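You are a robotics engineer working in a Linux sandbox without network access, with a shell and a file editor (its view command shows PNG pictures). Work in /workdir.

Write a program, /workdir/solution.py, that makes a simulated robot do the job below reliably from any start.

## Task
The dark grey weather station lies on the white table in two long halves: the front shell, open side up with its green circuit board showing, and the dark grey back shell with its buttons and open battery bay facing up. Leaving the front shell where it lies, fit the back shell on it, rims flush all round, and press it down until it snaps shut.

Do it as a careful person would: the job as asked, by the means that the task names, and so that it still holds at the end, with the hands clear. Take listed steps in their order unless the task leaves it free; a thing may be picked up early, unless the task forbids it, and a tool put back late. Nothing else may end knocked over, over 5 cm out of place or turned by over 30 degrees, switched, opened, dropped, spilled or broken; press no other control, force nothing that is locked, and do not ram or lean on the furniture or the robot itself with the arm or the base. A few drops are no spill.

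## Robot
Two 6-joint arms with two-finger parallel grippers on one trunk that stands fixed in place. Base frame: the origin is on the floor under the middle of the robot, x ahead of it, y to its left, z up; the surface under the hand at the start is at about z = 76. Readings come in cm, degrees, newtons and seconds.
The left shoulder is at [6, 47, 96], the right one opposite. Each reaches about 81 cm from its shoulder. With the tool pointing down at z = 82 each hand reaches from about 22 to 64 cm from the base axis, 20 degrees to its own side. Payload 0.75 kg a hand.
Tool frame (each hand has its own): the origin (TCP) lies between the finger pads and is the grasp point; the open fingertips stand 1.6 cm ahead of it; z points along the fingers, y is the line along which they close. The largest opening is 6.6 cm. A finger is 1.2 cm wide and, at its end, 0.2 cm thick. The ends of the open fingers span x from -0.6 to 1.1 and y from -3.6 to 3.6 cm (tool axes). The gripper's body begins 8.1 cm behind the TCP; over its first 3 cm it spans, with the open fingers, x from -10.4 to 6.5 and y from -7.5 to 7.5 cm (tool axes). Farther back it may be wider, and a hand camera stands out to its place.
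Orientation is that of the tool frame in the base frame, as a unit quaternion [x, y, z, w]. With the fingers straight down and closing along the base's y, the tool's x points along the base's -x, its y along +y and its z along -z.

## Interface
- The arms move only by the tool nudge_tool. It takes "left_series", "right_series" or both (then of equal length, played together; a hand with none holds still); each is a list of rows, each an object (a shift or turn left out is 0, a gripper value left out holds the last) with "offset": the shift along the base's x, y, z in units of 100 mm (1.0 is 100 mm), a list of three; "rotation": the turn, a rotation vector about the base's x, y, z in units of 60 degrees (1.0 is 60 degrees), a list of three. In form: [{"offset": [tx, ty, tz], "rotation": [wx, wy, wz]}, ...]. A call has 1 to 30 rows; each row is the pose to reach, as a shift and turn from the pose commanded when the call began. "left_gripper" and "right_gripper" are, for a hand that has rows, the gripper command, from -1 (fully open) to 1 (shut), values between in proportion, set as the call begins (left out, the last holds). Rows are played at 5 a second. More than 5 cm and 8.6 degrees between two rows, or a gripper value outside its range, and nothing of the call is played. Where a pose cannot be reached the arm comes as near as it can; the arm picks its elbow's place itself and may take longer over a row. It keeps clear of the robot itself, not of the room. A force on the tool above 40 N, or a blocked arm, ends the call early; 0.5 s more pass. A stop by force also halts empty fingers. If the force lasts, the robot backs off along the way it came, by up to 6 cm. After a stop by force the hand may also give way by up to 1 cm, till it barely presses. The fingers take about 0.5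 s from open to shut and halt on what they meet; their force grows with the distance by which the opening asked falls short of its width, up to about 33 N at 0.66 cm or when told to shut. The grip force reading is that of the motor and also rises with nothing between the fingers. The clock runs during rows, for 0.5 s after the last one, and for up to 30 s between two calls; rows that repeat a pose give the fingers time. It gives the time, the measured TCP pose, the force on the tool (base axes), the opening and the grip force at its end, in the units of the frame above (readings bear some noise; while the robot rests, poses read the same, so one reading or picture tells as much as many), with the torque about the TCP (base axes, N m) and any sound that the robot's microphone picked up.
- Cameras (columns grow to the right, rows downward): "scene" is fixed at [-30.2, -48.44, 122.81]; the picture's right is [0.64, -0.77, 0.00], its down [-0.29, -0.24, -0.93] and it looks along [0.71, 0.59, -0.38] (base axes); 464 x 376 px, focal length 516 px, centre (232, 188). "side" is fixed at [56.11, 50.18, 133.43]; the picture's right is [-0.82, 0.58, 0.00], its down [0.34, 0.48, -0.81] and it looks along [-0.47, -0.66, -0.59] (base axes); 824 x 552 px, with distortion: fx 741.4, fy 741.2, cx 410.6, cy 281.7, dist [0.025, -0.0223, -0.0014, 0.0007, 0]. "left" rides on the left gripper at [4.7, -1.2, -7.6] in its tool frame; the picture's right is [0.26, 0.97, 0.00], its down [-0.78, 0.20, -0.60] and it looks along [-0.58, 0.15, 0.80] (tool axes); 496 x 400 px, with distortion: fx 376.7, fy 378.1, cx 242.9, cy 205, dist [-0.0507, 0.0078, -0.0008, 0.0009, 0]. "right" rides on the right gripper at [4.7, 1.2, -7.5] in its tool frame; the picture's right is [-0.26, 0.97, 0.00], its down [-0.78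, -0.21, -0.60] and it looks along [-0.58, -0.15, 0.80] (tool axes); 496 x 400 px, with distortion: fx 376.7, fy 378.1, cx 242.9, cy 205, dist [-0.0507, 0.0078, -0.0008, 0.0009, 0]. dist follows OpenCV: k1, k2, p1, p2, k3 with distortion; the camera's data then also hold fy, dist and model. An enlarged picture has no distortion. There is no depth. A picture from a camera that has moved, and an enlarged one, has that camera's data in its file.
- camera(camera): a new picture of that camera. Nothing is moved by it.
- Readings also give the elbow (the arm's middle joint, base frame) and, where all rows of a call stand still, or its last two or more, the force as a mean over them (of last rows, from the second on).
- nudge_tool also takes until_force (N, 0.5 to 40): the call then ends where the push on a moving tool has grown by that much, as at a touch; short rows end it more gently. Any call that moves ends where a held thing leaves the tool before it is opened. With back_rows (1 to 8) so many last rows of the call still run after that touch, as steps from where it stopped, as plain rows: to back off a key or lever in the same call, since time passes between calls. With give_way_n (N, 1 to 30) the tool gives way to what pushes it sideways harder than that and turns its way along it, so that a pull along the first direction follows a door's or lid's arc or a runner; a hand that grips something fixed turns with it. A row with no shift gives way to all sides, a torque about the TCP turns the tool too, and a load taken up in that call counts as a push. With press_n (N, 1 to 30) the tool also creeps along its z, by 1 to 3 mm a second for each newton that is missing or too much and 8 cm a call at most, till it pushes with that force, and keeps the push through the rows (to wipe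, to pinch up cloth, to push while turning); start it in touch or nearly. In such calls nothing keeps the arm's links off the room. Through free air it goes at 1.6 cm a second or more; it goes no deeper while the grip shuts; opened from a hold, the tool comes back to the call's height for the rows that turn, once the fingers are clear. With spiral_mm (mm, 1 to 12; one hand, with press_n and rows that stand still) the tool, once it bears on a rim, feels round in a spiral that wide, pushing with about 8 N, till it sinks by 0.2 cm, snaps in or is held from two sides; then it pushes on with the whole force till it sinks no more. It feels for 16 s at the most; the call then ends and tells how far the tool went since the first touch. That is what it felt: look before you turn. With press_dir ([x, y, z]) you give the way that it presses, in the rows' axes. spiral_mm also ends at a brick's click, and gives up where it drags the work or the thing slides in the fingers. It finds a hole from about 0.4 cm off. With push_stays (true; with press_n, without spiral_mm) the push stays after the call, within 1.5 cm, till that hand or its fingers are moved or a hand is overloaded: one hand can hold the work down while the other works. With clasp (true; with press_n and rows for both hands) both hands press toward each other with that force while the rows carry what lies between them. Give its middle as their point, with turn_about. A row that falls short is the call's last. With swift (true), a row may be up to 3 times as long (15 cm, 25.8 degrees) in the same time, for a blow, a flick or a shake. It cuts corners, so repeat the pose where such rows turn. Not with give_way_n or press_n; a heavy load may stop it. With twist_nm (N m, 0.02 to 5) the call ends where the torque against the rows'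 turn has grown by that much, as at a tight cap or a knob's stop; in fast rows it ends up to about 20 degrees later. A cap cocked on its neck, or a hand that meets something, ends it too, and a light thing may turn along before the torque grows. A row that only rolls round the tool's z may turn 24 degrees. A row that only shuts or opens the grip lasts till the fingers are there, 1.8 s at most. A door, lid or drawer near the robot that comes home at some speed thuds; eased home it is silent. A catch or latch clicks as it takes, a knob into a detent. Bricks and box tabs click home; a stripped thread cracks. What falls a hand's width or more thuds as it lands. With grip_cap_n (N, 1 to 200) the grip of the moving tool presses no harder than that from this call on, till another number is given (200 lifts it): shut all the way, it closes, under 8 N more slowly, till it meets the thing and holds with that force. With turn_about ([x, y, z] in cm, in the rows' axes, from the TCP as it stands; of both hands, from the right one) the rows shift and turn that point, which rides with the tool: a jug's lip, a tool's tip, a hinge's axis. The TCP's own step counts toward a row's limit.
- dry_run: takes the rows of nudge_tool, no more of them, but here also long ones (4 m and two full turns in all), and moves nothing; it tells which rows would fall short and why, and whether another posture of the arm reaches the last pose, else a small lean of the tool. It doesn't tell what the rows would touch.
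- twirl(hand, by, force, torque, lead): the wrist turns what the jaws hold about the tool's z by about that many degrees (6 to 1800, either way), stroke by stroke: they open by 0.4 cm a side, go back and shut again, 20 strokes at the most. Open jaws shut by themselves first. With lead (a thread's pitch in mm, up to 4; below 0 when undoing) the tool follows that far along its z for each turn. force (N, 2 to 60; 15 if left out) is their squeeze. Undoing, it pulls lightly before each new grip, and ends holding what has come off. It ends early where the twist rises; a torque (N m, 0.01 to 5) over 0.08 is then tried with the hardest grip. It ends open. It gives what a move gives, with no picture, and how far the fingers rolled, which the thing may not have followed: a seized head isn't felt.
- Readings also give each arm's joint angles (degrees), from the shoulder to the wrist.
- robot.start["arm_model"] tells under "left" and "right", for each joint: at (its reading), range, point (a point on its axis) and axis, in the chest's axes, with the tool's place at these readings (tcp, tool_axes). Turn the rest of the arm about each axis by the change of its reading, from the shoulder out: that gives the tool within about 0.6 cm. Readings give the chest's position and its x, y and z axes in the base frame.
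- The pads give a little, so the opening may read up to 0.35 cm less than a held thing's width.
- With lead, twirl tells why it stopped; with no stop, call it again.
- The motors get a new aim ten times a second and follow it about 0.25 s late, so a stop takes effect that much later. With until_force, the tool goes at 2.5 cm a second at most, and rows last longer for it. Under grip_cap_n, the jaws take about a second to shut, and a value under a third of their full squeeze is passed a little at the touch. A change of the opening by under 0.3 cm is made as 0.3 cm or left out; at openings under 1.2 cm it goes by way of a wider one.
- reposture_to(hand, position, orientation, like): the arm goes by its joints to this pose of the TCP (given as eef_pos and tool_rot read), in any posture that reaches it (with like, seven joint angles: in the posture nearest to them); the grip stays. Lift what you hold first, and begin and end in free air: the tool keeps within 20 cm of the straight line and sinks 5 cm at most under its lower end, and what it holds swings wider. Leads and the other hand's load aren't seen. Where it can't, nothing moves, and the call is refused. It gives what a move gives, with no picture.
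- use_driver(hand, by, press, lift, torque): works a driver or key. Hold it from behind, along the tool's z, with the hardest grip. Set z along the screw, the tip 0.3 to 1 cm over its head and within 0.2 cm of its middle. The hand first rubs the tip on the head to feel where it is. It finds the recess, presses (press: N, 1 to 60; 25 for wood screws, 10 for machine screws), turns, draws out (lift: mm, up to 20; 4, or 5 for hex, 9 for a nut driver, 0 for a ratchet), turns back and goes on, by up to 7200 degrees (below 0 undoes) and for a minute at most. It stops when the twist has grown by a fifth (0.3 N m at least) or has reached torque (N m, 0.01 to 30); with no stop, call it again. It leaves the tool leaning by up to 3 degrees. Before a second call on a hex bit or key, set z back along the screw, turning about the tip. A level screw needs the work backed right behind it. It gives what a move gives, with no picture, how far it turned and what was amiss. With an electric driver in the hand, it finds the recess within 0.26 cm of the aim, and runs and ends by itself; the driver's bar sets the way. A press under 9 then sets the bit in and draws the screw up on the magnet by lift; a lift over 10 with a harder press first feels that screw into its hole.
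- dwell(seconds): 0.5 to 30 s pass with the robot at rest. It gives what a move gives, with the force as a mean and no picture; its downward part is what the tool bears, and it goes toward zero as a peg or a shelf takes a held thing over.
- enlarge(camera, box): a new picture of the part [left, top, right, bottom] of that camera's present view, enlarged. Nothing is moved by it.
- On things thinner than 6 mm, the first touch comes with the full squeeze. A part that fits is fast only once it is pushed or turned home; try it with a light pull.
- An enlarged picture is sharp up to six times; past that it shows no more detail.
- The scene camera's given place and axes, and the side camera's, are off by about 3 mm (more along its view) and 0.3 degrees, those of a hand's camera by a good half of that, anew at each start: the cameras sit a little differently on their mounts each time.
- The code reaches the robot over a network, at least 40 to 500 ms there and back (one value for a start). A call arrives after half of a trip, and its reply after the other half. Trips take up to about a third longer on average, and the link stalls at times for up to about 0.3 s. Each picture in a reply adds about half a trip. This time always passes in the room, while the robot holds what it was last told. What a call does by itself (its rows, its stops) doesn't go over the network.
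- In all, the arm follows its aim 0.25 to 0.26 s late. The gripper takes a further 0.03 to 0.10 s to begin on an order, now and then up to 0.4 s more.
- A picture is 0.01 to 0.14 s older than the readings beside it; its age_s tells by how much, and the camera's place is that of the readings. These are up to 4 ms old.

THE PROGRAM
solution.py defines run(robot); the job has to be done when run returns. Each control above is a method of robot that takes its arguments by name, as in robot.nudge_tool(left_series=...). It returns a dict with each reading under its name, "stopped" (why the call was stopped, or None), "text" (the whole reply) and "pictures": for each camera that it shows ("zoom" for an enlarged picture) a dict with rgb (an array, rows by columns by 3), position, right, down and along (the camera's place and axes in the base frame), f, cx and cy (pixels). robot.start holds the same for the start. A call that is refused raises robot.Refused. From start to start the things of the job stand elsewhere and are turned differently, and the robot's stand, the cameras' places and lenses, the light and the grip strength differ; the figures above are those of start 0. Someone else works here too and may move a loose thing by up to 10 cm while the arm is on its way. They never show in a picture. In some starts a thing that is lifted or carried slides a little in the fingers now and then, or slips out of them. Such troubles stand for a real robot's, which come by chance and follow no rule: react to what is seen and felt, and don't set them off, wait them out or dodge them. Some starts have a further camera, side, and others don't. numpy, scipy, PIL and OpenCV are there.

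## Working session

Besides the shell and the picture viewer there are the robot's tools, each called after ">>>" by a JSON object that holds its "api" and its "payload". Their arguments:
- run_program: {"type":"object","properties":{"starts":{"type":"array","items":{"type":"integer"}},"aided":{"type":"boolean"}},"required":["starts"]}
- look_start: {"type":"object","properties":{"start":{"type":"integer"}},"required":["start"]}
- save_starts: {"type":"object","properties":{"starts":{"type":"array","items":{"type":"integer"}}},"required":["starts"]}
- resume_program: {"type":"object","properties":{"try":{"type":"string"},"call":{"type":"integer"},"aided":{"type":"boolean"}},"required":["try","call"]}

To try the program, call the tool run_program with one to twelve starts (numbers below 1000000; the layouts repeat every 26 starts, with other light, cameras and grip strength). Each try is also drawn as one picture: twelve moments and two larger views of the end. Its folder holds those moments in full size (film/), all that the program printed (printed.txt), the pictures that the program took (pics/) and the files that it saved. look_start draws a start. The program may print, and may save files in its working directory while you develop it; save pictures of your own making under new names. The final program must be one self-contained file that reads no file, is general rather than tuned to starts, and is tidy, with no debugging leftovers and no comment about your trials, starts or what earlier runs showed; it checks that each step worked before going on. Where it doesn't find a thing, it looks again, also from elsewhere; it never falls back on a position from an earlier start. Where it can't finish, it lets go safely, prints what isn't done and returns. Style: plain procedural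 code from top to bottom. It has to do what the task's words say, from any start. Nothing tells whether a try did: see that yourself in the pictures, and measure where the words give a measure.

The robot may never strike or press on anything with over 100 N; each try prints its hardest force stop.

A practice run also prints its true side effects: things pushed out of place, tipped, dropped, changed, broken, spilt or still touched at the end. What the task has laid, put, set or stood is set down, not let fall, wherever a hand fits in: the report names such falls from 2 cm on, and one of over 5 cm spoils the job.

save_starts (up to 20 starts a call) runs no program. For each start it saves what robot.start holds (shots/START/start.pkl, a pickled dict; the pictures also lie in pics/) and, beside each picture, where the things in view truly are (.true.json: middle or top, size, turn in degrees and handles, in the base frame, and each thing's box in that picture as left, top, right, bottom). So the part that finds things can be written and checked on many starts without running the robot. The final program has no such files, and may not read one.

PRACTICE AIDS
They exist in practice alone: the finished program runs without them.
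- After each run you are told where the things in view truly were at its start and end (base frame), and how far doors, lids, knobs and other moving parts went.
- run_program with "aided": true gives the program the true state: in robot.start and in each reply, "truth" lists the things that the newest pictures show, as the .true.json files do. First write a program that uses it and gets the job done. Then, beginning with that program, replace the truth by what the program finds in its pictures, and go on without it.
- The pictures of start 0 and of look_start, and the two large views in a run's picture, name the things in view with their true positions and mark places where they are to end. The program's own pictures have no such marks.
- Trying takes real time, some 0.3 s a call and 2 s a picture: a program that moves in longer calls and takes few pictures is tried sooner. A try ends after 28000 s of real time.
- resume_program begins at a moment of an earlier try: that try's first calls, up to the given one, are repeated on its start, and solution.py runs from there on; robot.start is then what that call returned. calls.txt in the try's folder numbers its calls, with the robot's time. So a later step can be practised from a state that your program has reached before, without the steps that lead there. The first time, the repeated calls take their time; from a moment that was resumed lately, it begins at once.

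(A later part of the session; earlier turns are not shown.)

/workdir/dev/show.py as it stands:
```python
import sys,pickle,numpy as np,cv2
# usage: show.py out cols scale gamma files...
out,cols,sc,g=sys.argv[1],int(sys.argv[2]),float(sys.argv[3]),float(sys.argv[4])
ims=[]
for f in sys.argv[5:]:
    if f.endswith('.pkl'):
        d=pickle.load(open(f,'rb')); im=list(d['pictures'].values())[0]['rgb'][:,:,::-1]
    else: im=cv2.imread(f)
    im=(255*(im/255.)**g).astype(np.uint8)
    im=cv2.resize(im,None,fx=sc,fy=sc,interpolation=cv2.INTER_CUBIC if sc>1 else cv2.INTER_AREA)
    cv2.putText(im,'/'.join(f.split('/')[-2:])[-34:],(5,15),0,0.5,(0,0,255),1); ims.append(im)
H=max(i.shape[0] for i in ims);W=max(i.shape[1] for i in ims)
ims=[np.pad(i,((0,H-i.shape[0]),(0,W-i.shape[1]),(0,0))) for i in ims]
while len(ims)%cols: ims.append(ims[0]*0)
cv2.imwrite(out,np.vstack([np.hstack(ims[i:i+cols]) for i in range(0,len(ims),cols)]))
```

>>> {"api": "run_program", "payload": {"starts": [20,16,12,3,5,9,6,11], "aided": true}}

```text
start 20: the program ran to its end; ended at 6 s after 6 calls; force stops 0; side effects: none; picture: runs/004_start20/film.png
truly, at the start (base frame, cm): grey station front shell middle [36.7, -14.2, 76.7], turned -84.0 degrees; grey station alarm button middle [33.2, 10.5, 77.8], slid to -0.0 (shut 0.0, open 0.1); grey station hour button middle [34.4, 10.5, 77.8], slid to -0.0 (shut 0.0, open 0.1); grey station unit button middle [35.6, 10.5, 77.8], slid to -0.0 (shut 0.0, open 0.1); grey station channel button middle [36.8, 10.5, 77.7], slid to -0.0 (shut 0.0, open 0.1); grey station back shell middle [35.0, 15.0, 77.0], turned -90.0 degrees; grey station second battery slot spring middle [34.3, 19.4, 77.0], slid to -0.0 (shut 0.0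, open 0.2); grey station first battery slot spring middle [35.8, 24.4, 77.0], slid to -0.0 (shut 0.0, open 0.2); cross-head screwdriver middle [53.0, 14.5, 76.9], turned -70.0 degrees; plastic pry tool middle [48.8, 0.9, 76.3], turned -94.0 degrees; circuit brush middle [48.8, -35.2, 76.9], turned 86.0 degrees; sensor channel switch middle [62.4, 27.4, 78.9], slid to 0.0 (shut 0.0, open 1.6); sensor send button middle [65.2, 24.1, 78.7], slid to -0.0 (shut 0.0, open 0.1); outdoor sensor middle [63.5, 28.5, 77.3], turned -82.0 degrees; sensor cover middle [63.0, 32.1, 78.6], turned -82.0 degrees; weather station stand middle [67.8, 7.5, 78.9], turned -134.0 degrees
truly, at the end (base frame, cm): grey station front shell middle [36.7, -14.2, 76.7], turned -84.0 degrees; grey station first battery slot spring middle [35.8, 24.4, 77.0], slid to -0.0 (shut 0.0, open 0.2); circuit brush middle [48.8, -35.2, 76.9], turned 86.0 degrees; grey station second battery slot spring middle [34.3, 19.4, 77.0], slid to -0.0 (shut 0.0, open 0.2); stand cord middle [56.6, -40.7, 76.5]; grey station back shell middle [35.0, 15.0, 77.0], turned -90.0 degrees; charger start button middle [62.3, -58.5, 78.8], slid to -0.0 (shut 0.0, open 0.1); charger first slot spring middle [64.5, -49.5, 78.3], slid to -0.0 (shut 0.0, open 0.2); battery charger middle [63.5, -55.0, 77.3], turned -86.0 degrees; sensor cover middle [63.0, 32.1, 78.6], turned -82.0 degrees; grey station alarm button middle [33.2, 10.5, 77.8], slid to -0.0 (shut 0.0, open 0.1); grey station hour button middle [34.4, 10.5, 77.8], slid to -0.0 (shut 0.0, open 0.1); cross-head screwdriver middle [53.0, 14.5, 76.9], turned -70.0 degrees; grey station unit button middle [35.6, 10.5, 77.8], slid to -0.0 (shut 0.0, open 0.1)
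truly, parts that move: grey station alarm button slides from 0 (shut) to 1 (open) mm: -0 at the start, -0 to -0 on the way, -0 at the end; grey station hour button slides from 0 (shut) to 1 (open) mm: -0 at the start, -0 to -0 on the way, -0 at the end; grey station unit button slides from 0 (shut) to 1 (open) mm: -0 at the start, -0 to -0 on the way, -0 at the end; grey station channel button slides from 0 (shut) to 1 (open) mm: -0 at the start, -0 to -0 on the way, -0 at the end; grey station second battery slot spring slides from 0 (shut) to 2 (open) mm: -0 at the start, -0 to -0 on the way, -0 at the end; grey station first battery slot spring slides from 0 (shut) to 2 (open) mm: -0 at the start, -0 to -0 on the way, -0 at the end; sensor channel switch slides from 0 (shut) to 16 (open) mm: 0 at the start, 0 to 0 on the way, 0 at the end; sensor send button slides from 0 (shut) to 1 (open) mm: -0 at the start, -0 to -0 on the way, -0 at the end
<class 'list'>
go left [ 30.  45. 105.] err [ 0.36 -0.12  0.52] [-0.6  0.5  0. ] F [11.0, -2.3, 3.9] w 6.6 None []
go right [ 30. -48. 105.] err [ 0.14 -0.07  0.41] [0.7 0.6 0. ] F [11.6, 0.5, 2.9] w 6.6 None []
front_side zoom (549, 824, 3) {'position': array([ 64.68,  22.57, 152.03]), 'right': array([-0.5159,  0.8566,  0.    ]), 'down': array([ 0.6804,  0.4098, -0.6076]), 'along': array([-0.5205, -0.3135, -0.7942]), 'f': 2578.7, 'cx': 926.0, 'cy': -91.8, 'age_s': 0.034}
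front_scene zoom (376, 464, 3) {'position': array([ 53.9 ,  65.38, 105.45]), 'right': array([-0.9034,  0.4288,  0.    ]), 'down': array([ 0.0735,  0.1548, -0.9852]), 'along': array([-0.4225, -0.89  , -0.1713]), 'f': 2102.4, 'cx': 683.8, 'cy': -204.8, 'age_s': 0.031}
back_side zoom (549, 824, 3) {'position': array([ 64.68,  22.57, 152.03]), 'right': array([-0.5159,  0.8566,  0.    ]), 'down': array([ 0.6804,  0.4098, -0.6076]), 'along': array([-0.5205, -0.3135, -0.7942]), 'f': 2354.9, 'cx': 135.2, 'cy': -340.3, 'age_s': 0.054}
back_scene zoom (376, 464, 3) {'position': array([ 53.9 ,  65.38, 105.45]), 'right': array([-0.9034,  0.4288,  0.    ]), 'down': array([ 0.0735,  0.1548, -0.9852]), 'along': array([-0.4225, -0.89  , -0.1713]), 'f': 1426.6, 'cx': 309.3, 'cy': -143.2, 'age_s': 0.028}

start 16: the program ran to its end; ended at 5 s after 6 calls; force stops 0; side effects: none; picture: runs/004_start16/film.png
truly, at the start (base frame, cm): grey station front shell middle [39.6, -16.4, 76.7], turned -98.0 degrees; grey station talk button middle [38.0, -28.1, 76.8], slid to -0.0 (shut 0.0, open 0.1); grey station alarm button middle [38.2, 10.5, 77.8], slid to -0.0 (shut 0.0, open 0.1); grey station hour button middle [39.4, 10.5, 77.8], slid to -0.0 (shut 0.0, open 0.1); grey station back shell middle [40.0, 15.0, 77.0], turned -90.0 degrees; grey station second battery slot spring middle [39.3, 19.4, 77.0], slid to -0.0 (shut 0.0, open 0.2); grey station unit button middle [40.6, 10.5, 77.8], slid to -0.0 (shut 0.0, open 0.1); grey station channel button middle [41.8, 10.5, 77.7], slid to -0.0 (shut 0.0, open 0.1); grey station first battery slot spring middle [40.8, 24.3, 77.0], slid to -0.0 (shut 0.0, open 0.2); circuit brush middle [53.8, -35.3, 76.9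], turned 86.0 degrees; plastic pry tool middle [53.8, 0.9, 76.3], turned -94.0 degrees; cross-head screwdriver middle [58.0, 14.5, 76.9], turned -70.0 degrees; stand cord middle [61.6, -40.8, 76.5]; sensor channel switch middle [67.4, 27.4, 78.9], slid to 0.0 (shut 0.0, open 1.6)
truly, at the end (base frame, cm): grey station front shell middle [39.6, -16.4, 76.7], turned -98.0 degrees; grey station talk button middle [38.0, -28.1, 76.8], slid to -0.0 (shut 0.0, open 0.1); grey station first battery slot spring middle [40.8, 24.3, 77.0], slid to -0.0 (shut 0.0, open 0.2); battery tester middle [57.0, 46.5, 77.1], turned -96.0 degrees; grey station second battery slot spring middle [39.3, 19.4, 77.0], slid to -0.0 (shut 0.0, open 0.2); circuit brush middle [53.8, -35.3, 76.9], turned 86.0 degrees; alkaline battery middle [56.8, 58.5, 77.1], turned 5.0 degrees; alkaline battery middle [56.6, 62.2, 77.1], turned 3.0 degrees; grey station back shell middle [40.0, 15.0, 77.0], turned -90.0 degrees; stand cord middle [61.6, -40.8, 76.5]; battery tray middle [56.5, 64.0, 76.7], turned -88.0 degrees; grey station alarm button middle [38.2, 10.5, 77.8], slid to -0.0 (shut 0.0, open 0.1)
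truly, parts that move: grey station talk button slides from 0 (shut) to 1 (open) mm: -0 at the start, -0 to -0 on the way, -0 at the end; grey station alarm button slides from 0 (shut) to 1 (open) mm: -0 at the start, -0 to -0 on the way, -0 at the end; grey station hour button slides from 0 (shut) to 1 (open) mm: -0 at the start, -0 to -0 on the way, -0 at the end; grey station second battery slot spring slides from 0 (shut) to 2 (open) mm: -0 at the start, -0 to -0 on the way, -0 at the end; grey station unit button slides from 0 (shut) to 1 (open) mm: -0 at the start, -0 to -0 on the way, -0 at the end; grey station channel button slides from 0 (shut) to 1 (open) mm: -0 at the start, -0 to -0 on the way, -0 at the end; grey station first battery slot spring slides from 0 (shut) to 2 (open) mm: -0 at the start, -0 to -0 on the way, -0 at the end; sensor channel switch slides from 0 (shut) to 16 (open) mm: 0 at the start, 0 to 0 on the way, 0 at the end
<class 'list'>
go left [ 30.  45. 105.] err [ 0.28 -0.05  0.33] [-0.6  0.1  0.2] F [13.2, -2.2, 3.8] w 6.6 None []
go right [ 30. -48. 105.] err [0.22 0.02 0.21] [ 0.7  0.3 -0.2] F [9.7, 1.1, 1.9] w 6.6 None []
front_side zoom (549, 824, 3) {'position': array([ 79.29,   3.85, 150.4 ]), 'right': array([-0.1844,  0.9829,  0.    ]), 'down': array([ 0.7402,  0.1389, -0.6579]), 'along': array([-0.6466, -0.1213, -0.7531]), 'f': 2528.1, 'cx': 798.6, 'cy': -230.9, 'age_s': 0.05}
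front_scene zoom (376, 464, 3) {'position': array([115.29,  61.45, 120.62]), 'right': array([-0.6061,  0.7954,  0.    ]), 'down': array([ 0.2055,  0.1566, -0.9661]), 'along': array([-0.7684, -0.5856, -0.2583]), 'f': 2282.6, 'cx': 543.5, 'cy': -112.5, 'age_s': 0.097}
back_side zoom (549, 824, 3) {'position': array([ 79.29,   3.85, 150.4 ]), 'right': array([-0.1844,  0.9829,  0.    ]), 'down': array([ 0.7402,  0.1389, -0.6579]), 'along': array([-0.6466, -0.1213, -0.7531]), 'f': 2454.4, 'cx': -153.2, 'cy': -376.0, 'age_s': 0.091}
back_scene zoom (376, 464, 3) {'position': array([115.29,  61.45, 120.62]), 'right': array([-0.6061,  0.7954,  0.    ]), 'down': array([ 0.2055,  0.1566, -0.9661]), 'along': array([-0.7684, -0.5856, -0.2583]), 'f': 1676.0, 'cx': 74.6, 'cy': -160.8, 'age_s': 0.118}

start 12: the program ran to its end; ended at 6 s after 6 calls; force stops 0; side effects: none; picture: runs/004_start12/film.png
truly, at the start (base frame, cm): grey station front shell middle [34.8, -13.2, 76.7], turned -89.0 degrees; grey station channel button middle [36.8, 15.5, 77.7], slid to -0.0 (shut 0.0, open 0.1); grey station unit button middle [35.6, 15.5, 77.8], slid to -0.0 (shut 0.0, open 0.1); grey station hour button middle [34.4, 15.5, 77.8], slid to -0.0 (shut 0.0, open 0.1); grey station alarm button middle [33.2, 15.5, 77.8], slid to -0.0 (shut 0.0, open 0.1); grey station back shell middle [35.0, 20.0, 77.0], turned -90.0 degrees; grey station second battery slot spring middle [34.3, 24.4, 77.0], slid to -0.0 (shut 0.0, open 0.2); grey station first battery slot spring middle [35.8, 29.3, 77.0], slid to -0.0 (shut 0.0, open 0.2); cross-head screwdriver middle [53.0, 19.5, 76.9], turned -70.0 degrees; plastic pry tool middle [48.8, 5.9, 76.3], turned -94.0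 degrees; sensor channel switch middle [62.4, 32.4, 78.9], slid to 0.0 (shut 0.0, open 1.6); sensor send button middle [65.2, 29.1, 78.7], slid to -0.0 (shut 0.0, open 0.1); outdoor sensor middle [63.5, 33.5, 77.3], turned -82.0 degrees; sensor cover middle [63.0, 37.1, 78.6], turned -82.0 degrees; tester button middle [50.4, 48.4, 78.4], slid to -0.0 (shut 0.0, open 0.1); weather station stand middle [67.8, 12.4, 78.9], turned -134.0 degrees
truly, at the end (base frame, cm): grey station front shell middle [34.8, -13.2, 76.7], turned -89.0 degrees; grey station first battery slot spring middle [35.8, 29.3, 77.0], slid to -0.0 (shut 0.0, open 0.2); tester button middle [50.4, 48.4, 78.4], slid to -0.0 (shut 0.0, open 0.1); grey station second battery slot spring middle [34.3, 24.4, 77.0], slid to -0.0 (shut 0.0, open 0.2); battery tester middle [52.0, 51.5, 77.1], turned -96.0 degrees; grey station talk button middle [35.0, -25.1, 76.8], slid to -0.0 (shut 0.0, open 0.1); grey station back shell middle [35.0, 20.0, 77.0], turned -90.0 degrees; circuit brush middle [48.8, -30.3, 76.9], turned 86.0 degrees; grey station alarm button middle [33.2, 15.5, 77.8], slid to -0.0 (shut 0.0, open 0.1); grey station hour button middle [34.4, 15.5, 77.8], slid to -0.0 (shut 0.0, open 0.1); stand cord middle [56.6, -35.8, 76.5]; grey station unit button middle [35.6, 15.5, 77.8], slid to -0.0 (shut 0.0, open 0.1); grey station channel button middle [36.8, 15.5, 77.7], slid to -0.0 (shut 0.0, open 0.1); cross-head screwdriver middle [53.0, 19.5, 76.9], turned -70.0 degrees; charger start button middle [62.3, -53.5, 78.8], slid to -0.0 (shut 0.0, open 0.1); sensor cover middle [63.0, 37.1, 78.6], turned -82.0 degrees
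truly, parts that move: grey station channel button slides from 0 (shut) to 1 (open) mm: -0 at the start, -0 to -0 on the way, -0 at the end; grey station unit button slides from 0 (shut) to 1 (open) mm: -0 at the start, -0 to -0 on the way, -0 at the end; grey station hour button slides from 0 (shut) to 1 (open) mm: -0 at the start, -0 to -0 on the way, -0 at the end; grey station alarm button slides from 0 (shut) to 1 (open) mm: -0 at the start, -0 to -0 on the way, -0 at the end; grey station second battery slot spring slides from 0 (shut) to 2 (open) mm: -0 at the start, -0 to -0 on the way, -0 at the end; grey station first battery slot spring slides from 0 (shut) to 2 (open) mm: -0 at the start, -0 to -0 on the way, -0 at the end; sensor channel switch slides from 0 (shut) to 16 (open) mm: 0 at the start, 0 to 0 on the way, 0 at the end; sensor send button slides from 0 (shut) to 1 (open) mm: -0 at the start, -0 to -0 on the way, -0 at the end
<class 'list'>
go left [ 30.  45. 105.] err [ 0.07 -0.27  0.23] [-0.6  0.3  0.1] F [13.7, -1.8, 4.9] w 6.6 None []
go right [ 30. -48. 105.] err [0.07 0.2  0.27] [0.8 0.3 0. ] F [8.2, 1.0, 1.7] w 6.6 None []
front_side zoom (549, 824, 3) {'position': array([ -5.1 ,  31.93, 153.77]), 'right': array([-0.6947, -0.7193,  0.    ]), 'down': array([-0.6052,  0.5845, -0.5404]), 'along': array([ 0.3887, -0.3754, -0.8414]), 'f': 2564.1, 'cx': 296.7, 'cy': 492.8, 'age_s': 0.035}
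front_scene zoom (376, 464, 3) {'position': array([ 84.85,  37.99, 116.34]), 'right': array([-0.5332,  0.846 ,  0.    ]), 'down': array([ 0.2879,  0.1815, -0.9403]), 'along': array([-0.7955, -0.5014, -0.3403]), 'f': 1418.2, 'cx': 527.1, 'cy': -68.7, 'age_s': 0.032}
back_side zoom (549, 824, 3) {'position': array([ -5.1 ,  31.93, 153.77]), 'right': array([-0.6947, -0.7193,  0.    ]), 'down': array([-0.6052,  0.5845, -0.5404]), 'along': array([ 0.3887, -0.3754, -0.8414]), 'f': 1996.9, 'cx': 880.0, 'cy': 15.3, 'age_s': 0.028}
back_scene zoom (376, 464, 3) {'position': array([ 84.85,  37.99, 116.34]), 'right': array([-0.5332,  0.846 ,  0.    ]), 'down': array([ 0.2879,  0.1815, -0.9403]), 'along': array([-0.7955, -0.5014, -0.3403]), 'f': 1046.6, 'cx': 32.4, 'cy': -4.9, 'age_s': 0.049}

start 3: the program ran to its end; ended at 5 s after 6 calls; force stops 0; side effects: none; picture: runs/004_start3/film.png
truly, at the start (base frame, cm): grey station front shell middle [36.7, -15.4, 76.7], turned -91.0 degrees; grey station alarm button middle [33.2, 10.5, 77.8], slid to -0.0 (shut 0.0, open 0.1); grey station hour button middle [34.4, 10.5, 77.8], slid to -0.0 (shut 0.0, open 0.1); grey station unit button middle [35.6, 10.5, 77.8], slid to -0.0 (shut 0.0, open 0.1); grey station channel button middle [36.8, 10.5, 77.7], slid to -0.0 (shut 0.0, open 0.1); grey station back shell middle [35.0, 15.0, 77.0], turned -90.0 degrees; grey station second battery slot spring middle [34.3, 19.4, 77.0], slid to -0.0 (shut 0.0, open 0.2); grey station first battery slot spring middle [35.8, 24.3, 77.0], slid to -0.0 (shut 0.0, open 0.2); grey station talk button middle [36.5, -27.3, 76.8], slid to -0.0 (shut 0.0, open 0.1); cross-head screwdriver middle [53.0, 14.5, 76.9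], turned -70.0 degrees; plastic pry tool middle [48.8, 0.9, 76.3], turned -94.0 degrees; circuit brush middle [48.8, -35.3, 76.9], turned 86.0 degrees; sensor channel switch middle [62.4, 27.4, 78.9], slid to 0.0 (shut 0.0, open 1.6); sensor send button middle [65.2, 24.1, 78.7], slid to -0.0 (shut 0.0, open 0.1); outdoor sensor middle [63.5, 28.5, 77.3], turned -82.0 degrees; tester button middle [50.4, 43.4, 78.4], slid to -0.0 (shut 0.0, open 0.1)
truly, at the end (base frame, cm): grey station front shell middle [36.7, -15.4, 76.7], turned -91.0 degrees; tester button middle [50.4, 43.4, 78.4], slid to -0.0 (shut 0.0, open 0.1); grey station first battery slot spring middle [35.8, 24.3, 77.0], slid to -0.0 (shut 0.0, open 0.2); grey station talk button middle [36.5, -27.3, 76.8], slid to -0.0 (shut 0.0, open 0.1); battery tester middle [52.0, 46.5, 77.1], turned -96.0 degrees; battery tester slot spring middle [52.6, 52.0, 77.9], slid to -0.0 (shut 0.0, open 0.2); circuit brush middle [48.8, -35.3, 76.9], turned 86.0 degrees; alkaline battery middle [51.8, 58.5, 77.1], turned 5.0 degrees; grey station second battery slot spring middle [34.3, 19.4, 77.0], slid to -0.0 (shut 0.0, open 0.2); alkaline battery middle [51.6, 62.2, 77.1], turned 3.0 degrees; stand cord middle [56.6, -40.8, 76.5]; battery tray middle [51.5, 64.0, 76.7], turned -88.0 degrees; alkaline battery middle [51.5, 65.9, 77.1], turned 1.0 degrees; grey station back shell middle [35.0, 15.0, 77.0], turned -90.0 degrees; charger start button middle [62.3, -58.5, 78.8], slid to -0.0 (shut 0.0, open 0.1); alkaline battery middle [51.3, 69.6, 77.1], turned -1.0 degrees
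truly, parts that move: grey station alarm button slides from 0 (shut) to 1 (open) mm: -0 at the start, -0 to -0 on the way, -0 at the end; grey station hour button slides from 0 (shut) to 1 (open) mm: -0 at the start, -0 to -0 on the way, -0 at the end; grey station unit button slides from 0 (shut) to 1 (open) mm: -0 at the start, -0 to -0 on the way, -0 at the end; grey station channel button slides from 0 (shut) to 1 (open) mm: -0 at the start, -0 to -0 on the way, -0 at the end; grey station second battery slot spring slides from 0 (shut) to 2 (open) mm: -0 at the start, -0 to -0 on the way, -0 at the end; grey station first battery slot spring slides from 0 (shut) to 2 (open) mm: -0 at the start, -0 to -0 on the way, -0 at the end; grey station talk button slides from 0 (shut) to 1 (open) mm: -0 at the start, -0 to -0 on the way, -0 at the end; sensor channel switch slides from 0 (shut) to 16 (open) mm: 0 at the start, 0 to 0 on the way, 0 at the end
<class 'list'>
go left [ 30.  45. 105.] err [ 0.25 -0.14  0.27] [-0.5  0.5  0.2] F [12.7, -2.9, 3.2] w 6.6 None []
go right [ 30. -48. 105.] err [ 0.09 -0.04  0.22] [0.6 0.5 0.1] F [12.6, 1.2, 7.3] w 6.6 None []
front_side zoom (549, 824, 3) {'position': array([-27.24, -40.29, 133.79]), 'right': array([ 0.587 , -0.8096,  0.    ]), 'down': array([-0.4073, -0.2953, -0.8642]), 'along': array([ 0.6997,  0.5073, -0.5031]), 'f': 2587.5, 'cx': -123.4, 'cy': -230.4, 'age_s': 0.105}
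front_scene zoom (376, 464, 3) {'position': array([ 90.1 ,  34.1 , 106.12]), 'right': array([-0.5099,  0.8602,  0.    ]), 'down': array([ 0.1576,  0.0934, -0.9831]), 'along': array([-0.8457, -0.5013, -0.1832]), 'f': 1361.7, 'cx': 503.5, 'cy': -109.9, 'age_s': 0.113}
back_side zoom (549, 824, 3) {'position': array([-27.24, -40.29, 133.79]), 'right': array([ 0.587 , -0.8096,  0.    ]), 'down': array([-0.4073, -0.2953, -0.8642]), 'along': array([ 0.6997,  0.5073, -0.5031]), 'f': 3200.2, 'cx': 666.8, 'cy': 18.6, 'age_s': 0.076}
back_scene zoom (376, 464, 3) {'position': array([ 90.1 ,  34.1 , 106.12]), 'right': array([-0.5099,  0.8602,  0.    ]), 'down': array([ 0.1576,  0.0934, -0.9831]), 'along': array([-0.8457, -0.5013, -0.1832]), 'f': 1037.5, 'cx': 28.1, 'cy': -1.6, 'age_s': 0.074}

start 5: the program ran to its end; ended at 6 s after 6 calls; force stops 0; side effects: none; picture: runs/004_start5/film.png
truly, at the start (base frame, cm): grey station front shell middle [34.6, -16.5, 76.7], turned -98.0 degrees; grey station channel button middle [36.8, 10.5, 77.7], slid to -0.0 (shut 0.0, open 0.1); grey station unit button middle [35.6, 10.5, 77.8], slid to -0.0 (shut 0.0, open 0.1); grey station hour button middle [34.4, 10.5, 77.8], slid to -0.0 (shut 0.0, open 0.1); grey station back shell middle [35.0, 15.0, 77.0], turned -90.0 degrees; grey station alarm button middle [33.2, 10.5, 77.8], slid to -0.0 (shut 0.0, open 0.1); grey station first battery slot spring middle [35.8, 24.3, 77.0], slid to -0.0 (shut 0.0, open 0.2); cross-head screwdriver middle [53.0, 14.5, 76.9], turned -70.0 degrees; plastic pry tool middle [48.8, 0.9, 76.3], turned -94.0 degrees; grey station talk button middle [33.0, -28.2, 76.8], slid to -0.0 (shut 0.0, open 0.1); sensor channel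 switch middle [62.4, 27.4, 78.9], slid to 0.0 (shut 0.0, open 1.6); sensor send button middle [65.2, 24.1, 78.7], slid to -0.0 (shut 0.0, open 0.1); outdoor sensor middle [63.5, 28.5, 77.3], turned -82.0 degrees; weather station stand middle [67.8, 7.4, 78.9], turned -134.0 degrees; sensor cover middle [63.0, 32.1, 78.6], turned -82.0 degrees; tester button middle [50.4, 43.4, 78.4], slid to -0.0 (shut 0.0, open 0.1)
truly, at the end (base frame, cm): grey station front shell middle [34.6, -16.5, 76.7], turned -98.0 degrees; tester button middle [50.4, 43.4, 78.4], slid to -0.0 (shut 0.0, open 0.1); battery tester middle [52.0, 46.5, 77.1], turned -96.0 degrees; grey station first battery slot spring middle [35.8, 24.3, 77.0], slid to -0.0 (shut 0.0, open 0.2); battery tester slot spring middle [52.6, 52.0, 77.9], slid to -0.0 (shut 0.0, open 0.2); circuit brush middle [48.8, -35.3, 76.9], turned 86.0 degrees; alkaline battery middle [51.8, 58.5, 77.1], turned 5.0 degrees; grey station second battery slot spring middle [34.3, 19.4, 77.0], slid to -0.0 (shut 0.0, open 0.2); alkaline battery middle [51.6, 62.2, 77.1], turned 3.0 degrees; stand cord middle [56.6, -40.8, 76.5]; battery tray middle [51.5, 64.0, 76.7], turned -88.0 degrees; alkaline battery middle [51.5, 65.9, 77.1], turned 1.0 degrees; grey station back shell middle [35.0, 15.0, 77.0], turned -90.0 degrees; alkaline battery middle [51.3, 69.6, 77.1], turned -1.0 degrees; charger start button middle [62.3, -58.5, 78.8], slid to -0.0 (shut 0.0, open 0.1); charger first slot spring middle [64.5, -49.6, 78.3], slid to -0.0 (shut 0.0, open 0.2)
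truly, parts that move: grey station channel button slides from 0 (shut) to 1 (open) mm: -0 at the start, -0 to -0 on the way, -0 at the end; grey station unit button slides from 0 (shut) to 1 (open) mm: -0 at the start, -0 to -0 on the way, -0 at the end; grey station hour button slides from 0 (shut) to 1 (open) mm: -0 at the start, -0 to -0 on the way, -0 at the end; grey station alarm button slides from 0 (shut) to 1 (open) mm: -0 at the start, -0 to -0 on the way, -0 at the end; grey station first battery slot spring slides from 0 (shut) to 2 (open) mm: -0 at the start, -0 to -0 on the way, -0 at the end; grey station talk button slides from 0 (shut) to 1 (open) mm: -0 at the start, -0 to -0 on the way, -0 at the end; sensor channel switch slides from 0 (shut) to 16 (open) mm: 0 at the start, 0 to 0 on the way, 0 at the end; sensor send button slides from 0 (shut) to 1 (open) mm: -0 at the start, -0 to -0 on the way, -0 at the end
<class 'list'>
go left [ 30.  45. 105.] err [ 0.36 -0.06  0.49] [-0.6  0.   0.2] F [12.1, -1.9, 5.2] w 6.6 None []
go right [ 30. -48. 105.] err [ 0.21 -0.01  0.27] [ 0.8  0.2 -0.1] F [10.9, 0.5, 3.9] w 6.6 None []
front_side zoom (549, 824, 3) {'position': array([ 64.87, -38.35, 148.95]), 'right': array([0.6907, 0.7231, 0.    ]), 'down': array([ 0.56  , -0.5349, -0.6326]), 'along': array([-0.4575,  0.437 , -0.7744]), 'f': 2014.1, 'cx': 553.2, 'cy': -178.8, 'age_s': 0.091}
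front_scene zoom (376, 464, 3) {'position': array([122.32,  46.1 , 114.78]), 'right': array([-0.4639,  0.8859,  0.    ]), 'down': array([ 0.1808,  0.0947, -0.979 ]), 'along': array([-0.8672, -0.4541, -0.2041]), 'f': 2048.4, 'cx': 495.7, 'cy': -101.5, 'age_s': 0.103}
back_side zoom (549, 824, 3) {'position': array([ 64.87, -38.35, 148.95]), 'right': array([0.6907, 0.7231, 0.    ]), 'down': array([ 0.56  , -0.5349, -0.6326]), 'along': array([-0.4575,  0.437 , -0.7744]), 'f': 2501.8, 'cx': -60.0, 'cy': 249.3, 'age_s': 0.104}
back_scene zoom (376, 464, 3) {'position': array([122.32,  46.1 , 114.78]), 'right': array([-0.4639,  0.8859,  0.    ]), 'down': array([ 0.1808,  0.0947, -0.979 ]), 'along': array([-0.8672, -0.4541, -0.2041]), 'f': 1664.4, 'cx': 9.7, 'cy': -131.0, 'age_s': 0.092}

start 9: the program ran to its end; ended at 5 s after 6 calls; force stops 0; side effects: none; picture: runs/004_start9/film.png
truly, at the start (base frame, cm): grey station front shell middle [35.6, -12.8, 76.7], turned -90.0 degrees; grey station first battery slot spring middle [35.8, 29.3, 77.0], slid to -0.0 (shut 0.0, open 0.2); cross-head screwdriver middle [53.0, 19.5, 76.9], turned -70.0 degrees; grey station second battery slot spring middle [34.3, 24.4, 77.0], slid to -0.0 (shut 0.0, open 0.2); grey station back shell middle [35.0, 20.0, 77.0], turned -90.0 degrees; grey station channel button middle [36.8, 15.5, 77.7], slid to -0.0 (shut 0.0, open 0.1); grey station unit button middle [35.6, 15.5, 77.8], slid to -0.0 (shut 0.0, open 0.1); grey station hour button middle [34.4, 15.5, 77.8], slid to -0.0 (shut 0.0, open 0.1); grey station alarm button middle [33.2, 15.5, 77.8], slid to -0.0 (shut 0.0, open 0.1); sensor channel switch middle [62.4, 32.4, 78.9], slid to 0.0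 (shut 0.0, open 1.6); circuit brush middle [48.8, -30.3, 76.9], turned 86.0 degrees; plastic pry tool middle [48.8, 5.9, 76.3], turned -94.0 degrees; sensor send button middle [65.2, 29.1, 78.7], slid to -0.0 (shut 0.0, open 0.1); outdoor sensor middle [63.5, 33.5, 77.3], turned -82.0 degrees; sensor cover middle [63.0, 37.1, 78.6], turned -82.0 degrees; tester button middle [50.4, 48.4, 78.4], slid to -0.0 (shut 0.0, open 0.1)
truly, at the end (base frame, cm): grey station front shell middle [35.6, -12.8, 76.7], turned -90.0 degrees; grey station first battery slot spring middle [35.8, 29.3, 77.0], slid to -0.0 (shut 0.0, open 0.2); tester button middle [50.4, 48.4, 78.4], slid to -0.0 (shut 0.0, open 0.1); grey station second battery slot spring middle [34.3, 24.4, 77.0], slid to -0.0 (shut 0.0, open 0.2); battery tester middle [52.0, 51.5, 77.1], turned -96.0 degrees; grey station back shell middle [35.0, 20.0, 77.0], turned -90.0 degrees; circuit brush middle [48.8, -30.3, 76.9], turned 86.0 degrees; grey station alarm button middle [33.2, 15.5, 77.8], slid to -0.0 (shut 0.0, open 0.1); alkaline battery middle [51.8, 63.5, 77.1], turned 5.0 degrees; grey station hour button middle [34.4, 15.5, 77.8], slid to -0.0 (shut 0.0, open 0.1); grey station unit button middle [35.6, 15.5, 77.8], slid to -0.0 (shut 0.0, open 0.1); grey station channel button middle [36.8, 15.5, 77.7], slid to -0.0 (shut 0.0, open 0.1); stand cord middle [56.6, -35.8, 76.5]; cross-head screwdriver middle [53.0, 19.5, 76.9], turned -70.0 degrees; alkaline battery middle [51.6, 67.2, 77.1], turned 3.0 degrees; charger start button middle [62.3, -53.5, 78.8], slid to -0.0 (shut 0.0, open 0.1)
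truly, parts that move: grey station first battery slot spring slides from 0 (shut) to 2 (open) mm: -0 at the start, -0 to -0 on the way, -0 at the end; grey station second battery slot spring slides from 0 (shut) to 2 (open) mm: -0 at the start, -0 to -0 on the way, -0 at the end; grey station channel button slides from 0 (shut) to 1 (open) mm: -0 at the start, -0 to -0 on the way, -0 at the end; grey station unit button slides from 0 (shut) to 1 (open) mm: -0 at the start, -0 to -0 on the way, -0 at the end; grey station hour button slides from 0 (shut) to 1 (open) mm: -0 at the start, -0 to -0 on the way, -0 at the end; grey station alarm button slides from 0 (shut) to 1 (open) mm: -0 at the start, -0 to -0 on the way, -0 at the end; sensor channel switch slides from 0 (shut) to 16 (open) mm: 0 at the start, 0 to 0 on the way, 0 at the end; sensor send button slides from 0 (shut) to 1 (open) mm: -0 at the start, -0 to -0 on the way, -0 at the end
<class 'list'>
go left [ 30.  45. 105.] err [ 0.57 -0.15  0.38] [-0.3  0.   0.2] F [12.3, -1.8, 3.6] w 6.6 None []
go right [ 30. -48. 105.] err [0.34 0.45 0.77] [ 0.6 -0.1  0.1] F [13.1, 0.9, 4.8] w 6.6 None []
front_side zoom (549, 824, 3) {'position': array([ -5.33,  46.08, 145.17]), 'right': array([-0.8123, -0.5832,  0.    ]), 'down': array([-0.3883,  0.5409, -0.7461]), 'along': array([ 0.4351, -0.6061, -0.6658]), 'f': 2752.1, 'cx': 401.3, 'cy': 158.3, 'age_s': 0.041}
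front_scene zoom (376, 464, 3) {'position': array([-19.34, -57.88, 112.23]), 'right': array([ 0.7994, -0.6007,  0.    ]), 'down': array([-0.161 , -0.2143, -0.9634]), 'along': array([ 0.5788,  0.7702, -0.268 ]), 'f': 1338.9, 'cx': -85.5, 'cy': -107.5, 'age_s': 0.036}
back_side zoom (549, 824, 3) {'position': array([ -5.33,  46.08, 145.17]), 'right': array([-0.8123, -0.5832,  0.    ]), 'down': array([-0.3883,  0.5409, -0.7461]), 'along': array([ 0.4351, -0.6061, -0.6658]), 'f': 2370.5, 'cx': 970.7, 'cy': -314.1, 'age_s': 0.034}
back_scene zoom (376, 464, 3) {'position': array([-19.34, -57.88, 112.23]), 'right': array([ 0.7994, -0.6007,  0.    ]), 'down': array([-0.161 , -0.2143, -0.9634]), 'along': array([ 0.5788,  0.7702, -0.268 ]), 'f': 2066.1, 'cx': 288.0, 'cy': 2.0, 'age_s': 0.029}

start 6: the program ran to its end; ended at 6 s after 6 calls; force stops 0; side effects: none; picture: runs/004_start6/film.png
truly, at the start (base frame, cm): grey station front shell middle [36.6, -14.9, 76.7], turned -91.0 degrees; grey station alarm button middle [33.2, 10.5, 77.8], slid to -0.0 (shut 0.0, open 0.1); grey station hour button middle [34.4, 10.5, 77.8], slid to -0.0 (shut 0.0, open 0.1); grey station unit button middle [35.6, 10.5, 77.8], slid to -0.0 (shut 0.0, open 0.1); grey station back shell middle [35.0, 15.0, 77.0], turned -90.0 degrees; grey station channel button middle [36.8, 10.5, 77.7], slid to -0.0 (shut 0.0, open 0.1); grey station second battery slot spring middle [34.3, 19.4, 77.0], slid to -0.0 (shut 0.0, open 0.2); grey station first battery slot spring middle [35.8, 24.4, 77.0], slid to -0.0 (shut 0.0, open 0.2); grey station talk button middle [36.5, -26.7, 76.8], slid to -0.0 (shut 0.0, open 0.1); cross-head screwdriver middle [53.0, 14.5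, 76.9], turned -70.0 degrees; plastic pry tool middle [48.8, 0.9, 76.3], turned -94.0 degrees; circuit brush middle [48.8, -35.2, 76.9], turned 86.0 degrees; sensor channel switch middle [62.4, 27.4, 78.9], slid to 0.0 (shut 0.0, open 1.6); sensor send button middle [65.2, 24.1, 78.7], slid to -0.0 (shut 0.0, open 0.1); outdoor sensor middle [63.5, 28.5, 77.3], turned -82.0 degrees; sensor cover middle [63.0, 32.1, 78.6], turned -82.0 degrees
truly, at the end (base frame, cm): grey station front shell middle [36.6, -14.9, 76.7], turned -91.0 degrees; battery tester middle [52.0, 46.5, 77.1], turned -96.0 degrees; grey station first battery slot spring middle [35.8, 24.4, 77.0], slid to -0.0 (shut 0.0, open 0.2); circuit brush middle [48.8, -35.2, 76.9], turned 86.0 degrees; grey station second battery slot spring middle [34.3, 19.4, 77.0], slid to -0.0 (shut 0.0, open 0.2); stand cord middle [56.6, -40.7, 76.5]; grey station back shell middle [35.0, 15.0, 77.0], turned -90.0 degrees; charger start button middle [62.3, -58.5, 78.8], slid to -0.0 (shut 0.0, open 0.1); charger first slot spring middle [64.5, -49.5, 78.3], slid to -0.0 (shut 0.0, open 0.2); battery charger middle [63.5, -55.0, 77.3], turned -86.0 degrees; sensor cover middle [63.0, 32.1, 78.6], turned -82.0 degrees; grey station alarm button middle [33.2, 10.5, 77.8], slid to -0.0 (shut 0.0, open 0.1); grey station hour button middle [34.4, 10.5, 77.8], slid to -0.0 (shut 0.0, open 0.1); cross-head screwdriver middle [53.0, 14.5, 76.9], turned -70.0 degrees; grey station unit button middle [35.6, 10.5, 77.8], slid to -0.0 (shut 0.0, open 0.1); grey station channel button middle [36.8, 10.5, 77.7], slid to -0.0 (shut 0.0, open 0.1)
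truly, parts that move: grey station alarm button slides from 0 (shut) to 1 (open) mm: -0 at the start, -0 to -0 on the way, -0 at the end; grey station hour button slides from 0 (shut) to 1 (open) mm: -0 at the start, -0 to -0 on the way, -0 at the end; grey station unit button slides from 0 (shut) to 1 (open) mm: -0 at the start, -0 to -0 on the way, -0 at the end; grey station channel button slides from 0 (shut) to 1 (open) mm: -0 at the start, -0 to -0 on the way, -0 at the end; grey station second battery slot spring slides from 0 (shut) to 2 (open) mm: -0 at the start, -0 to -0 on the way, -0 at the end; grey station first battery slot spring slides from 0 (shut) to 2 (open) mm: -0 at the start, -0 to -0 on the way, -0 at the end; grey station talk button slides from 0 (shut) to 1 (open) mm: -0 at the start, -0 to -0 on the way, -0 at the end; sensor channel switch slides from 0 (shut) to 16 (open) mm: 0 at the start, 0 to 0 on the way, 0 at the end
<class 'list'>
go left [ 30.  45. 105.] err [ 0.46 -0.16  0.22] [-0.6  0.3  0. ] F [12.6, -1.9, 2.7] w 6.61 None []
go right [ 30. -48. 105.] err [0.18 0.09 0.13] [ 0.8  0.5 -0.1] F [12.9, 1.6, 2.6] w 6.61 None []
front_side zoom (549, 824, 3) {'position': array([ 79.84,  28.67, 133.99]), 'right': array([-0.4927,  0.8702,  0.    ]), 'down': array([ 0.4966,  0.2812, -0.8212]), 'along': array([-0.7146, -0.4046, -0.5707]), 'f': 2561.9, 'cx': 929.6, 'cy': -168.7, 'age_s': 0.088}
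front_scene zoom (376, 464, 3) {'position': array([ 91.98, -31.51, 117.07]), 'right': array([0.4088, 0.9126, 0.    ]), 'down': array([ 0.363 , -0.1626, -0.9175]), 'along': array([-0.8373,  0.3751, -0.3978]), 'f': 1169.1, 'cx': 362.1, 'cy': -49.5, 'age_s': 0.077}
back_side zoom (549, 824, 3) {'position': array([ 79.84,  28.67, 133.99]), 'right': array([-0.4927,  0.8702,  0.    ]), 'down': array([ 0.4966,  0.2812, -0.8212]), 'along': array([-0.7146, -0.4046, -0.5707]), 'f': 2112.9, 'cx': 95.7, 'cy': -250.6, 'age_s': 0.101}
back_scene zoom (376, 464, 3) {'position': array([ 91.98, -31.51, 117.07]), 'right': array([0.4088, 0.9126, 0.    ]), 'down': array([ 0.363 , -0.1626, -0.9175]), 'along': array([-0.8373,  0.3751, -0.3978]), 'f': 1401.6, 'cx': -97.7, 'cy': 32.0, 'age_s': 0.089}

start 11: the program ran to its end; ended at 7 s after 6 calls; force stops 0; side effects: none; picture: runs/004_start11/film.png
truly, at the start (base frame, cm): grey station front shell middle [41.1, -19.0, 76.7], turned -100.0 degrees; grey station alarm button middle [38.2, 5.5, 77.8], slid to -0.0 (shut 0.0, open 0.1); grey station second battery slot spring middle [39.3, 14.4, 77.0], slid to -0.0 (shut 0.0, open 0.2); grey station back shell middle [40.0, 10.0, 77.0], turned -90.0 degrees; grey station hour button middle [39.4, 5.5, 77.8], slid to -0.0 (shut 0.0, open 0.1); grey station unit button middle [40.6, 5.5, 77.8], slid to -0.0 (shut 0.0, open 0.1); grey station talk button middle [39.0, -30.7, 76.8], slid to -0.0 (shut 0.0, open 0.1); grey station channel button middle [41.8, 5.5, 77.7], slid to -0.0 (shut 0.0, open 0.1); grey station first battery slot spring middle [40.8, 19.3, 77.0], slid to -0.0 (shut 0.0, open 0.2); circuit brush middle [53.8, -40.3, 76.9], turned 86.0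 degrees; cross-head screwdriver middle [58.0, 9.5, 76.9], turned -70.0 degrees; plastic pry tool middle [53.8, -4.1, 76.3], turned -94.0 degrees; stand cord middle [61.5, -45.8, 76.5]; tester button middle [55.4, 38.4, 78.4], slid to -0.0 (shut 0.0, open 0.1); sensor channel switch middle [67.4, 22.4, 78.9], slid to 0.0 (shut 0.0, open 1.6); screw tray middle [72.0, -43.5, 76.8], turned -95.0 degrees
truly, at the end (base frame, cm): grey station front shell middle [41.1, -19.0, 76.7], turned -100.0 degrees; grey station talk button middle [39.0, -30.7, 76.8], slid to -0.0 (shut 0.0, open 0.1); tester button middle [55.4, 38.4, 78.4], slid to -0.0 (shut 0.0, open 0.1); circuit brush middle [53.8, -40.3, 76.9], turned 86.0 degrees; battery tester slot spring middle [57.6, 47.0, 77.9], slid to -0.0 (shut 0.0, open 0.2); battery tester middle [57.0, 41.5, 77.1], turned -96.0 degrees; grey station first battery slot spring middle [40.8, 19.3, 77.0], slid to -0.0 (shut 0.0, open 0.2); alkaline battery middle [56.8, 53.5, 77.1], turned 5.0 degrees; alkaline battery middle [56.6, 57.2, 77.1], turned 3.0 degrees; battery tray middle [56.5, 59.0, 76.7], turned -88.0 degrees; alkaline battery middle [56.5, 60.9, 77.1], turned 1.0 degrees; stand cord middle [61.5, -45.8, 76.5]; grey station second battery slot spring middle [39.3, 14.4, 77.0], slid to -0.0 (shut 0.0, open 0.2); alkaline battery middle [56.3, 64.6, 77.1], turned -1.0 degrees
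truly, parts that move: grey station alarm button slides from 0 (shut) to 1 (open) mm: -0 at the start, -0 to -0 on the way, -0 at the end; grey station second battery slot spring slides from 0 (shut) to 2 (open) mm: -0 at the start, -0 to -0 on the way, -0 at the end; grey station hour button slides from 0 (shut) to 1 (open) mm: -0 at the start, -0 to -0 on the way, -0 at the end; grey station unit button slides from 0 (shut) to 1 (open) mm: -0 at the start, -0 to -0 on the way, -0 at the end; grey station talk button slides from 0 (shut) to 1 (open) mm: -0 at the start, -0 to -0 on the way, -0 at the end; grey station channel button slides from 0 (shut) to 1 (open) mm: -0 at the start, -0 to -0 on the way, -0 at the end; grey station first battery slot spring slides from 0 (shut) to 2 (open) mm: -0 at the start, -0 to -0 on the way, -0 at the end; tester button slides from 0 (shut) to 1 (open) mm: -0 at the start, -0 to -0 on the way, -0 at the end
<class 'list'>
go left [ 30.  45. 105.] err [ 0.22 -0.09  0.33] [-0.6 -0.2  0. ] F [12.2, -1.9, 3.9] w 6.59 None []
go right [ 30. -48. 105.] err [0.29 0.1  0.27] [0.3 0.2 0.1] F [11.9, 1.8, 4.5] w 6.59 None []
front_side zoom (549, 824, 3) {'position': array([-21.38, -46.75, 132.32]), 'right': array([ 0.6125, -0.7905,  0.    ]), 'down': array([-0.3904, -0.3025, -0.8695]), 'along': array([ 0.6873,  0.5326, -0.4939]), 'f': 2562.8, 'cx': -102.9, 'cy': -225.7, 'age_s': 0.074}
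front_scene zoom (376, 464, 3) {'position': array([107.13, -12.2 , 105.48]), 'right': array([0.017 , 0.9999, 0.    ]), 'down': array([ 0.2037, -0.0035, -0.979 ]), 'along': array([-0.9789,  0.0166, -0.2037]), 'f': 1210.4, 'cx': 379.6, 'cy': -64.6, 'age_s': 0.08}
back_side zoom (549, 824, 3) {'position': array([-21.38, -46.75, 132.32]), 'right': array([ 0.6125, -0.7905,  0.    ]), 'down': array([-0.3904, -0.3025, -0.8695]), 'along': array([ 0.6873,  0.5326, -0.4939]), 'f': 3216.6, 'cx': 635.6, 'cy': 28.0, 'age_s': 0.1}
back_scene zoom (376, 464, 3) {'position': array([107.13, -12.2 , 105.48]), 'right': array([0.017 , 0.9999, 0.    ]), 'down': array([ 0.2037, -0.0035, -0.979 ]), 'along': array([-0.9789,  0.0166, -0.2037]), 'f': 1369.5, 'cx': -151.1, 'cy': -83.8, 'age_s': 0.082}
```

```bash
cd /workdir; cat > dev/rect.py <<'E'
import sys,pickle,json,glob,numpy as np,cv2
from scipy.spatial.transform import Rotation as Rot
def truth(s,nm):
    for f in glob.glob(f'/workdir/shots/{s}/pics/*.true.json'):
        for t in json.load(open(f))['things']:
            if t['name']==f'grey station {nm} shell': return t
def proj(p,X):
    d=X-p['position']; c=np.stack([d@p['right'],d@p['down'],d@p['along']],-1)
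    return c[...,:2]/c[...,2:]*p['f']+[p['cx'],p['cy']]
def rect(p,t,z,k=70,g=0.6):
    xs=np.arange(-13*k,13*k)/k; ys=np.arange(5*k,-5*k,-1)/k
    X=np.stack(np.broadcast_arrays(xs[None],ys[:,None],0.),-1)
    X=X@Rot.from_euler('z',t['yaw'],degrees=True).as_matrix().T+[t['centre'][0],t['centre'][1],76+z]
    u=proj(p,X).astype(np.float32)
    im=cv2.remap(p['rgb'][:,:,::-1].copy(),u[...,0],u[...,1],cv2.INTER_CUBIC)
    im=(255*(im/255.)**g).astype(np.uint8)
    for x in range(-12,13):
        for y in range(-4,5):
            cv2.drawMarker(im,(int((x+13)*k),int((5-y)*k)),(0,0,255),cv2.MARKER_CROSS,9 if x%5 and y else 17,1)
    return im
if __name__=='__main__':
    a=[]
    for nm,s,z in (('back',20,1.98),('front',20,1.2)):
        p=pickle.load(open(f'runs/004_start{s}/{nm}_side.pkl','rb'))['pictures']['zoom']
        a.append(rect(p,truth(s,nm),z))
    cv2.imwrite('v1.png',np.vstack(a))
E
python3 dev/rect.py; python3 dev/show.py v2.png 2 2 0.55 runs/004_start11/front_scene.pkl runs/004_start11/back_scene.pkl runs/004_start20/front_scene.pkl runs/004_start20/back_scene.pkl
```

```text
(no output)
```

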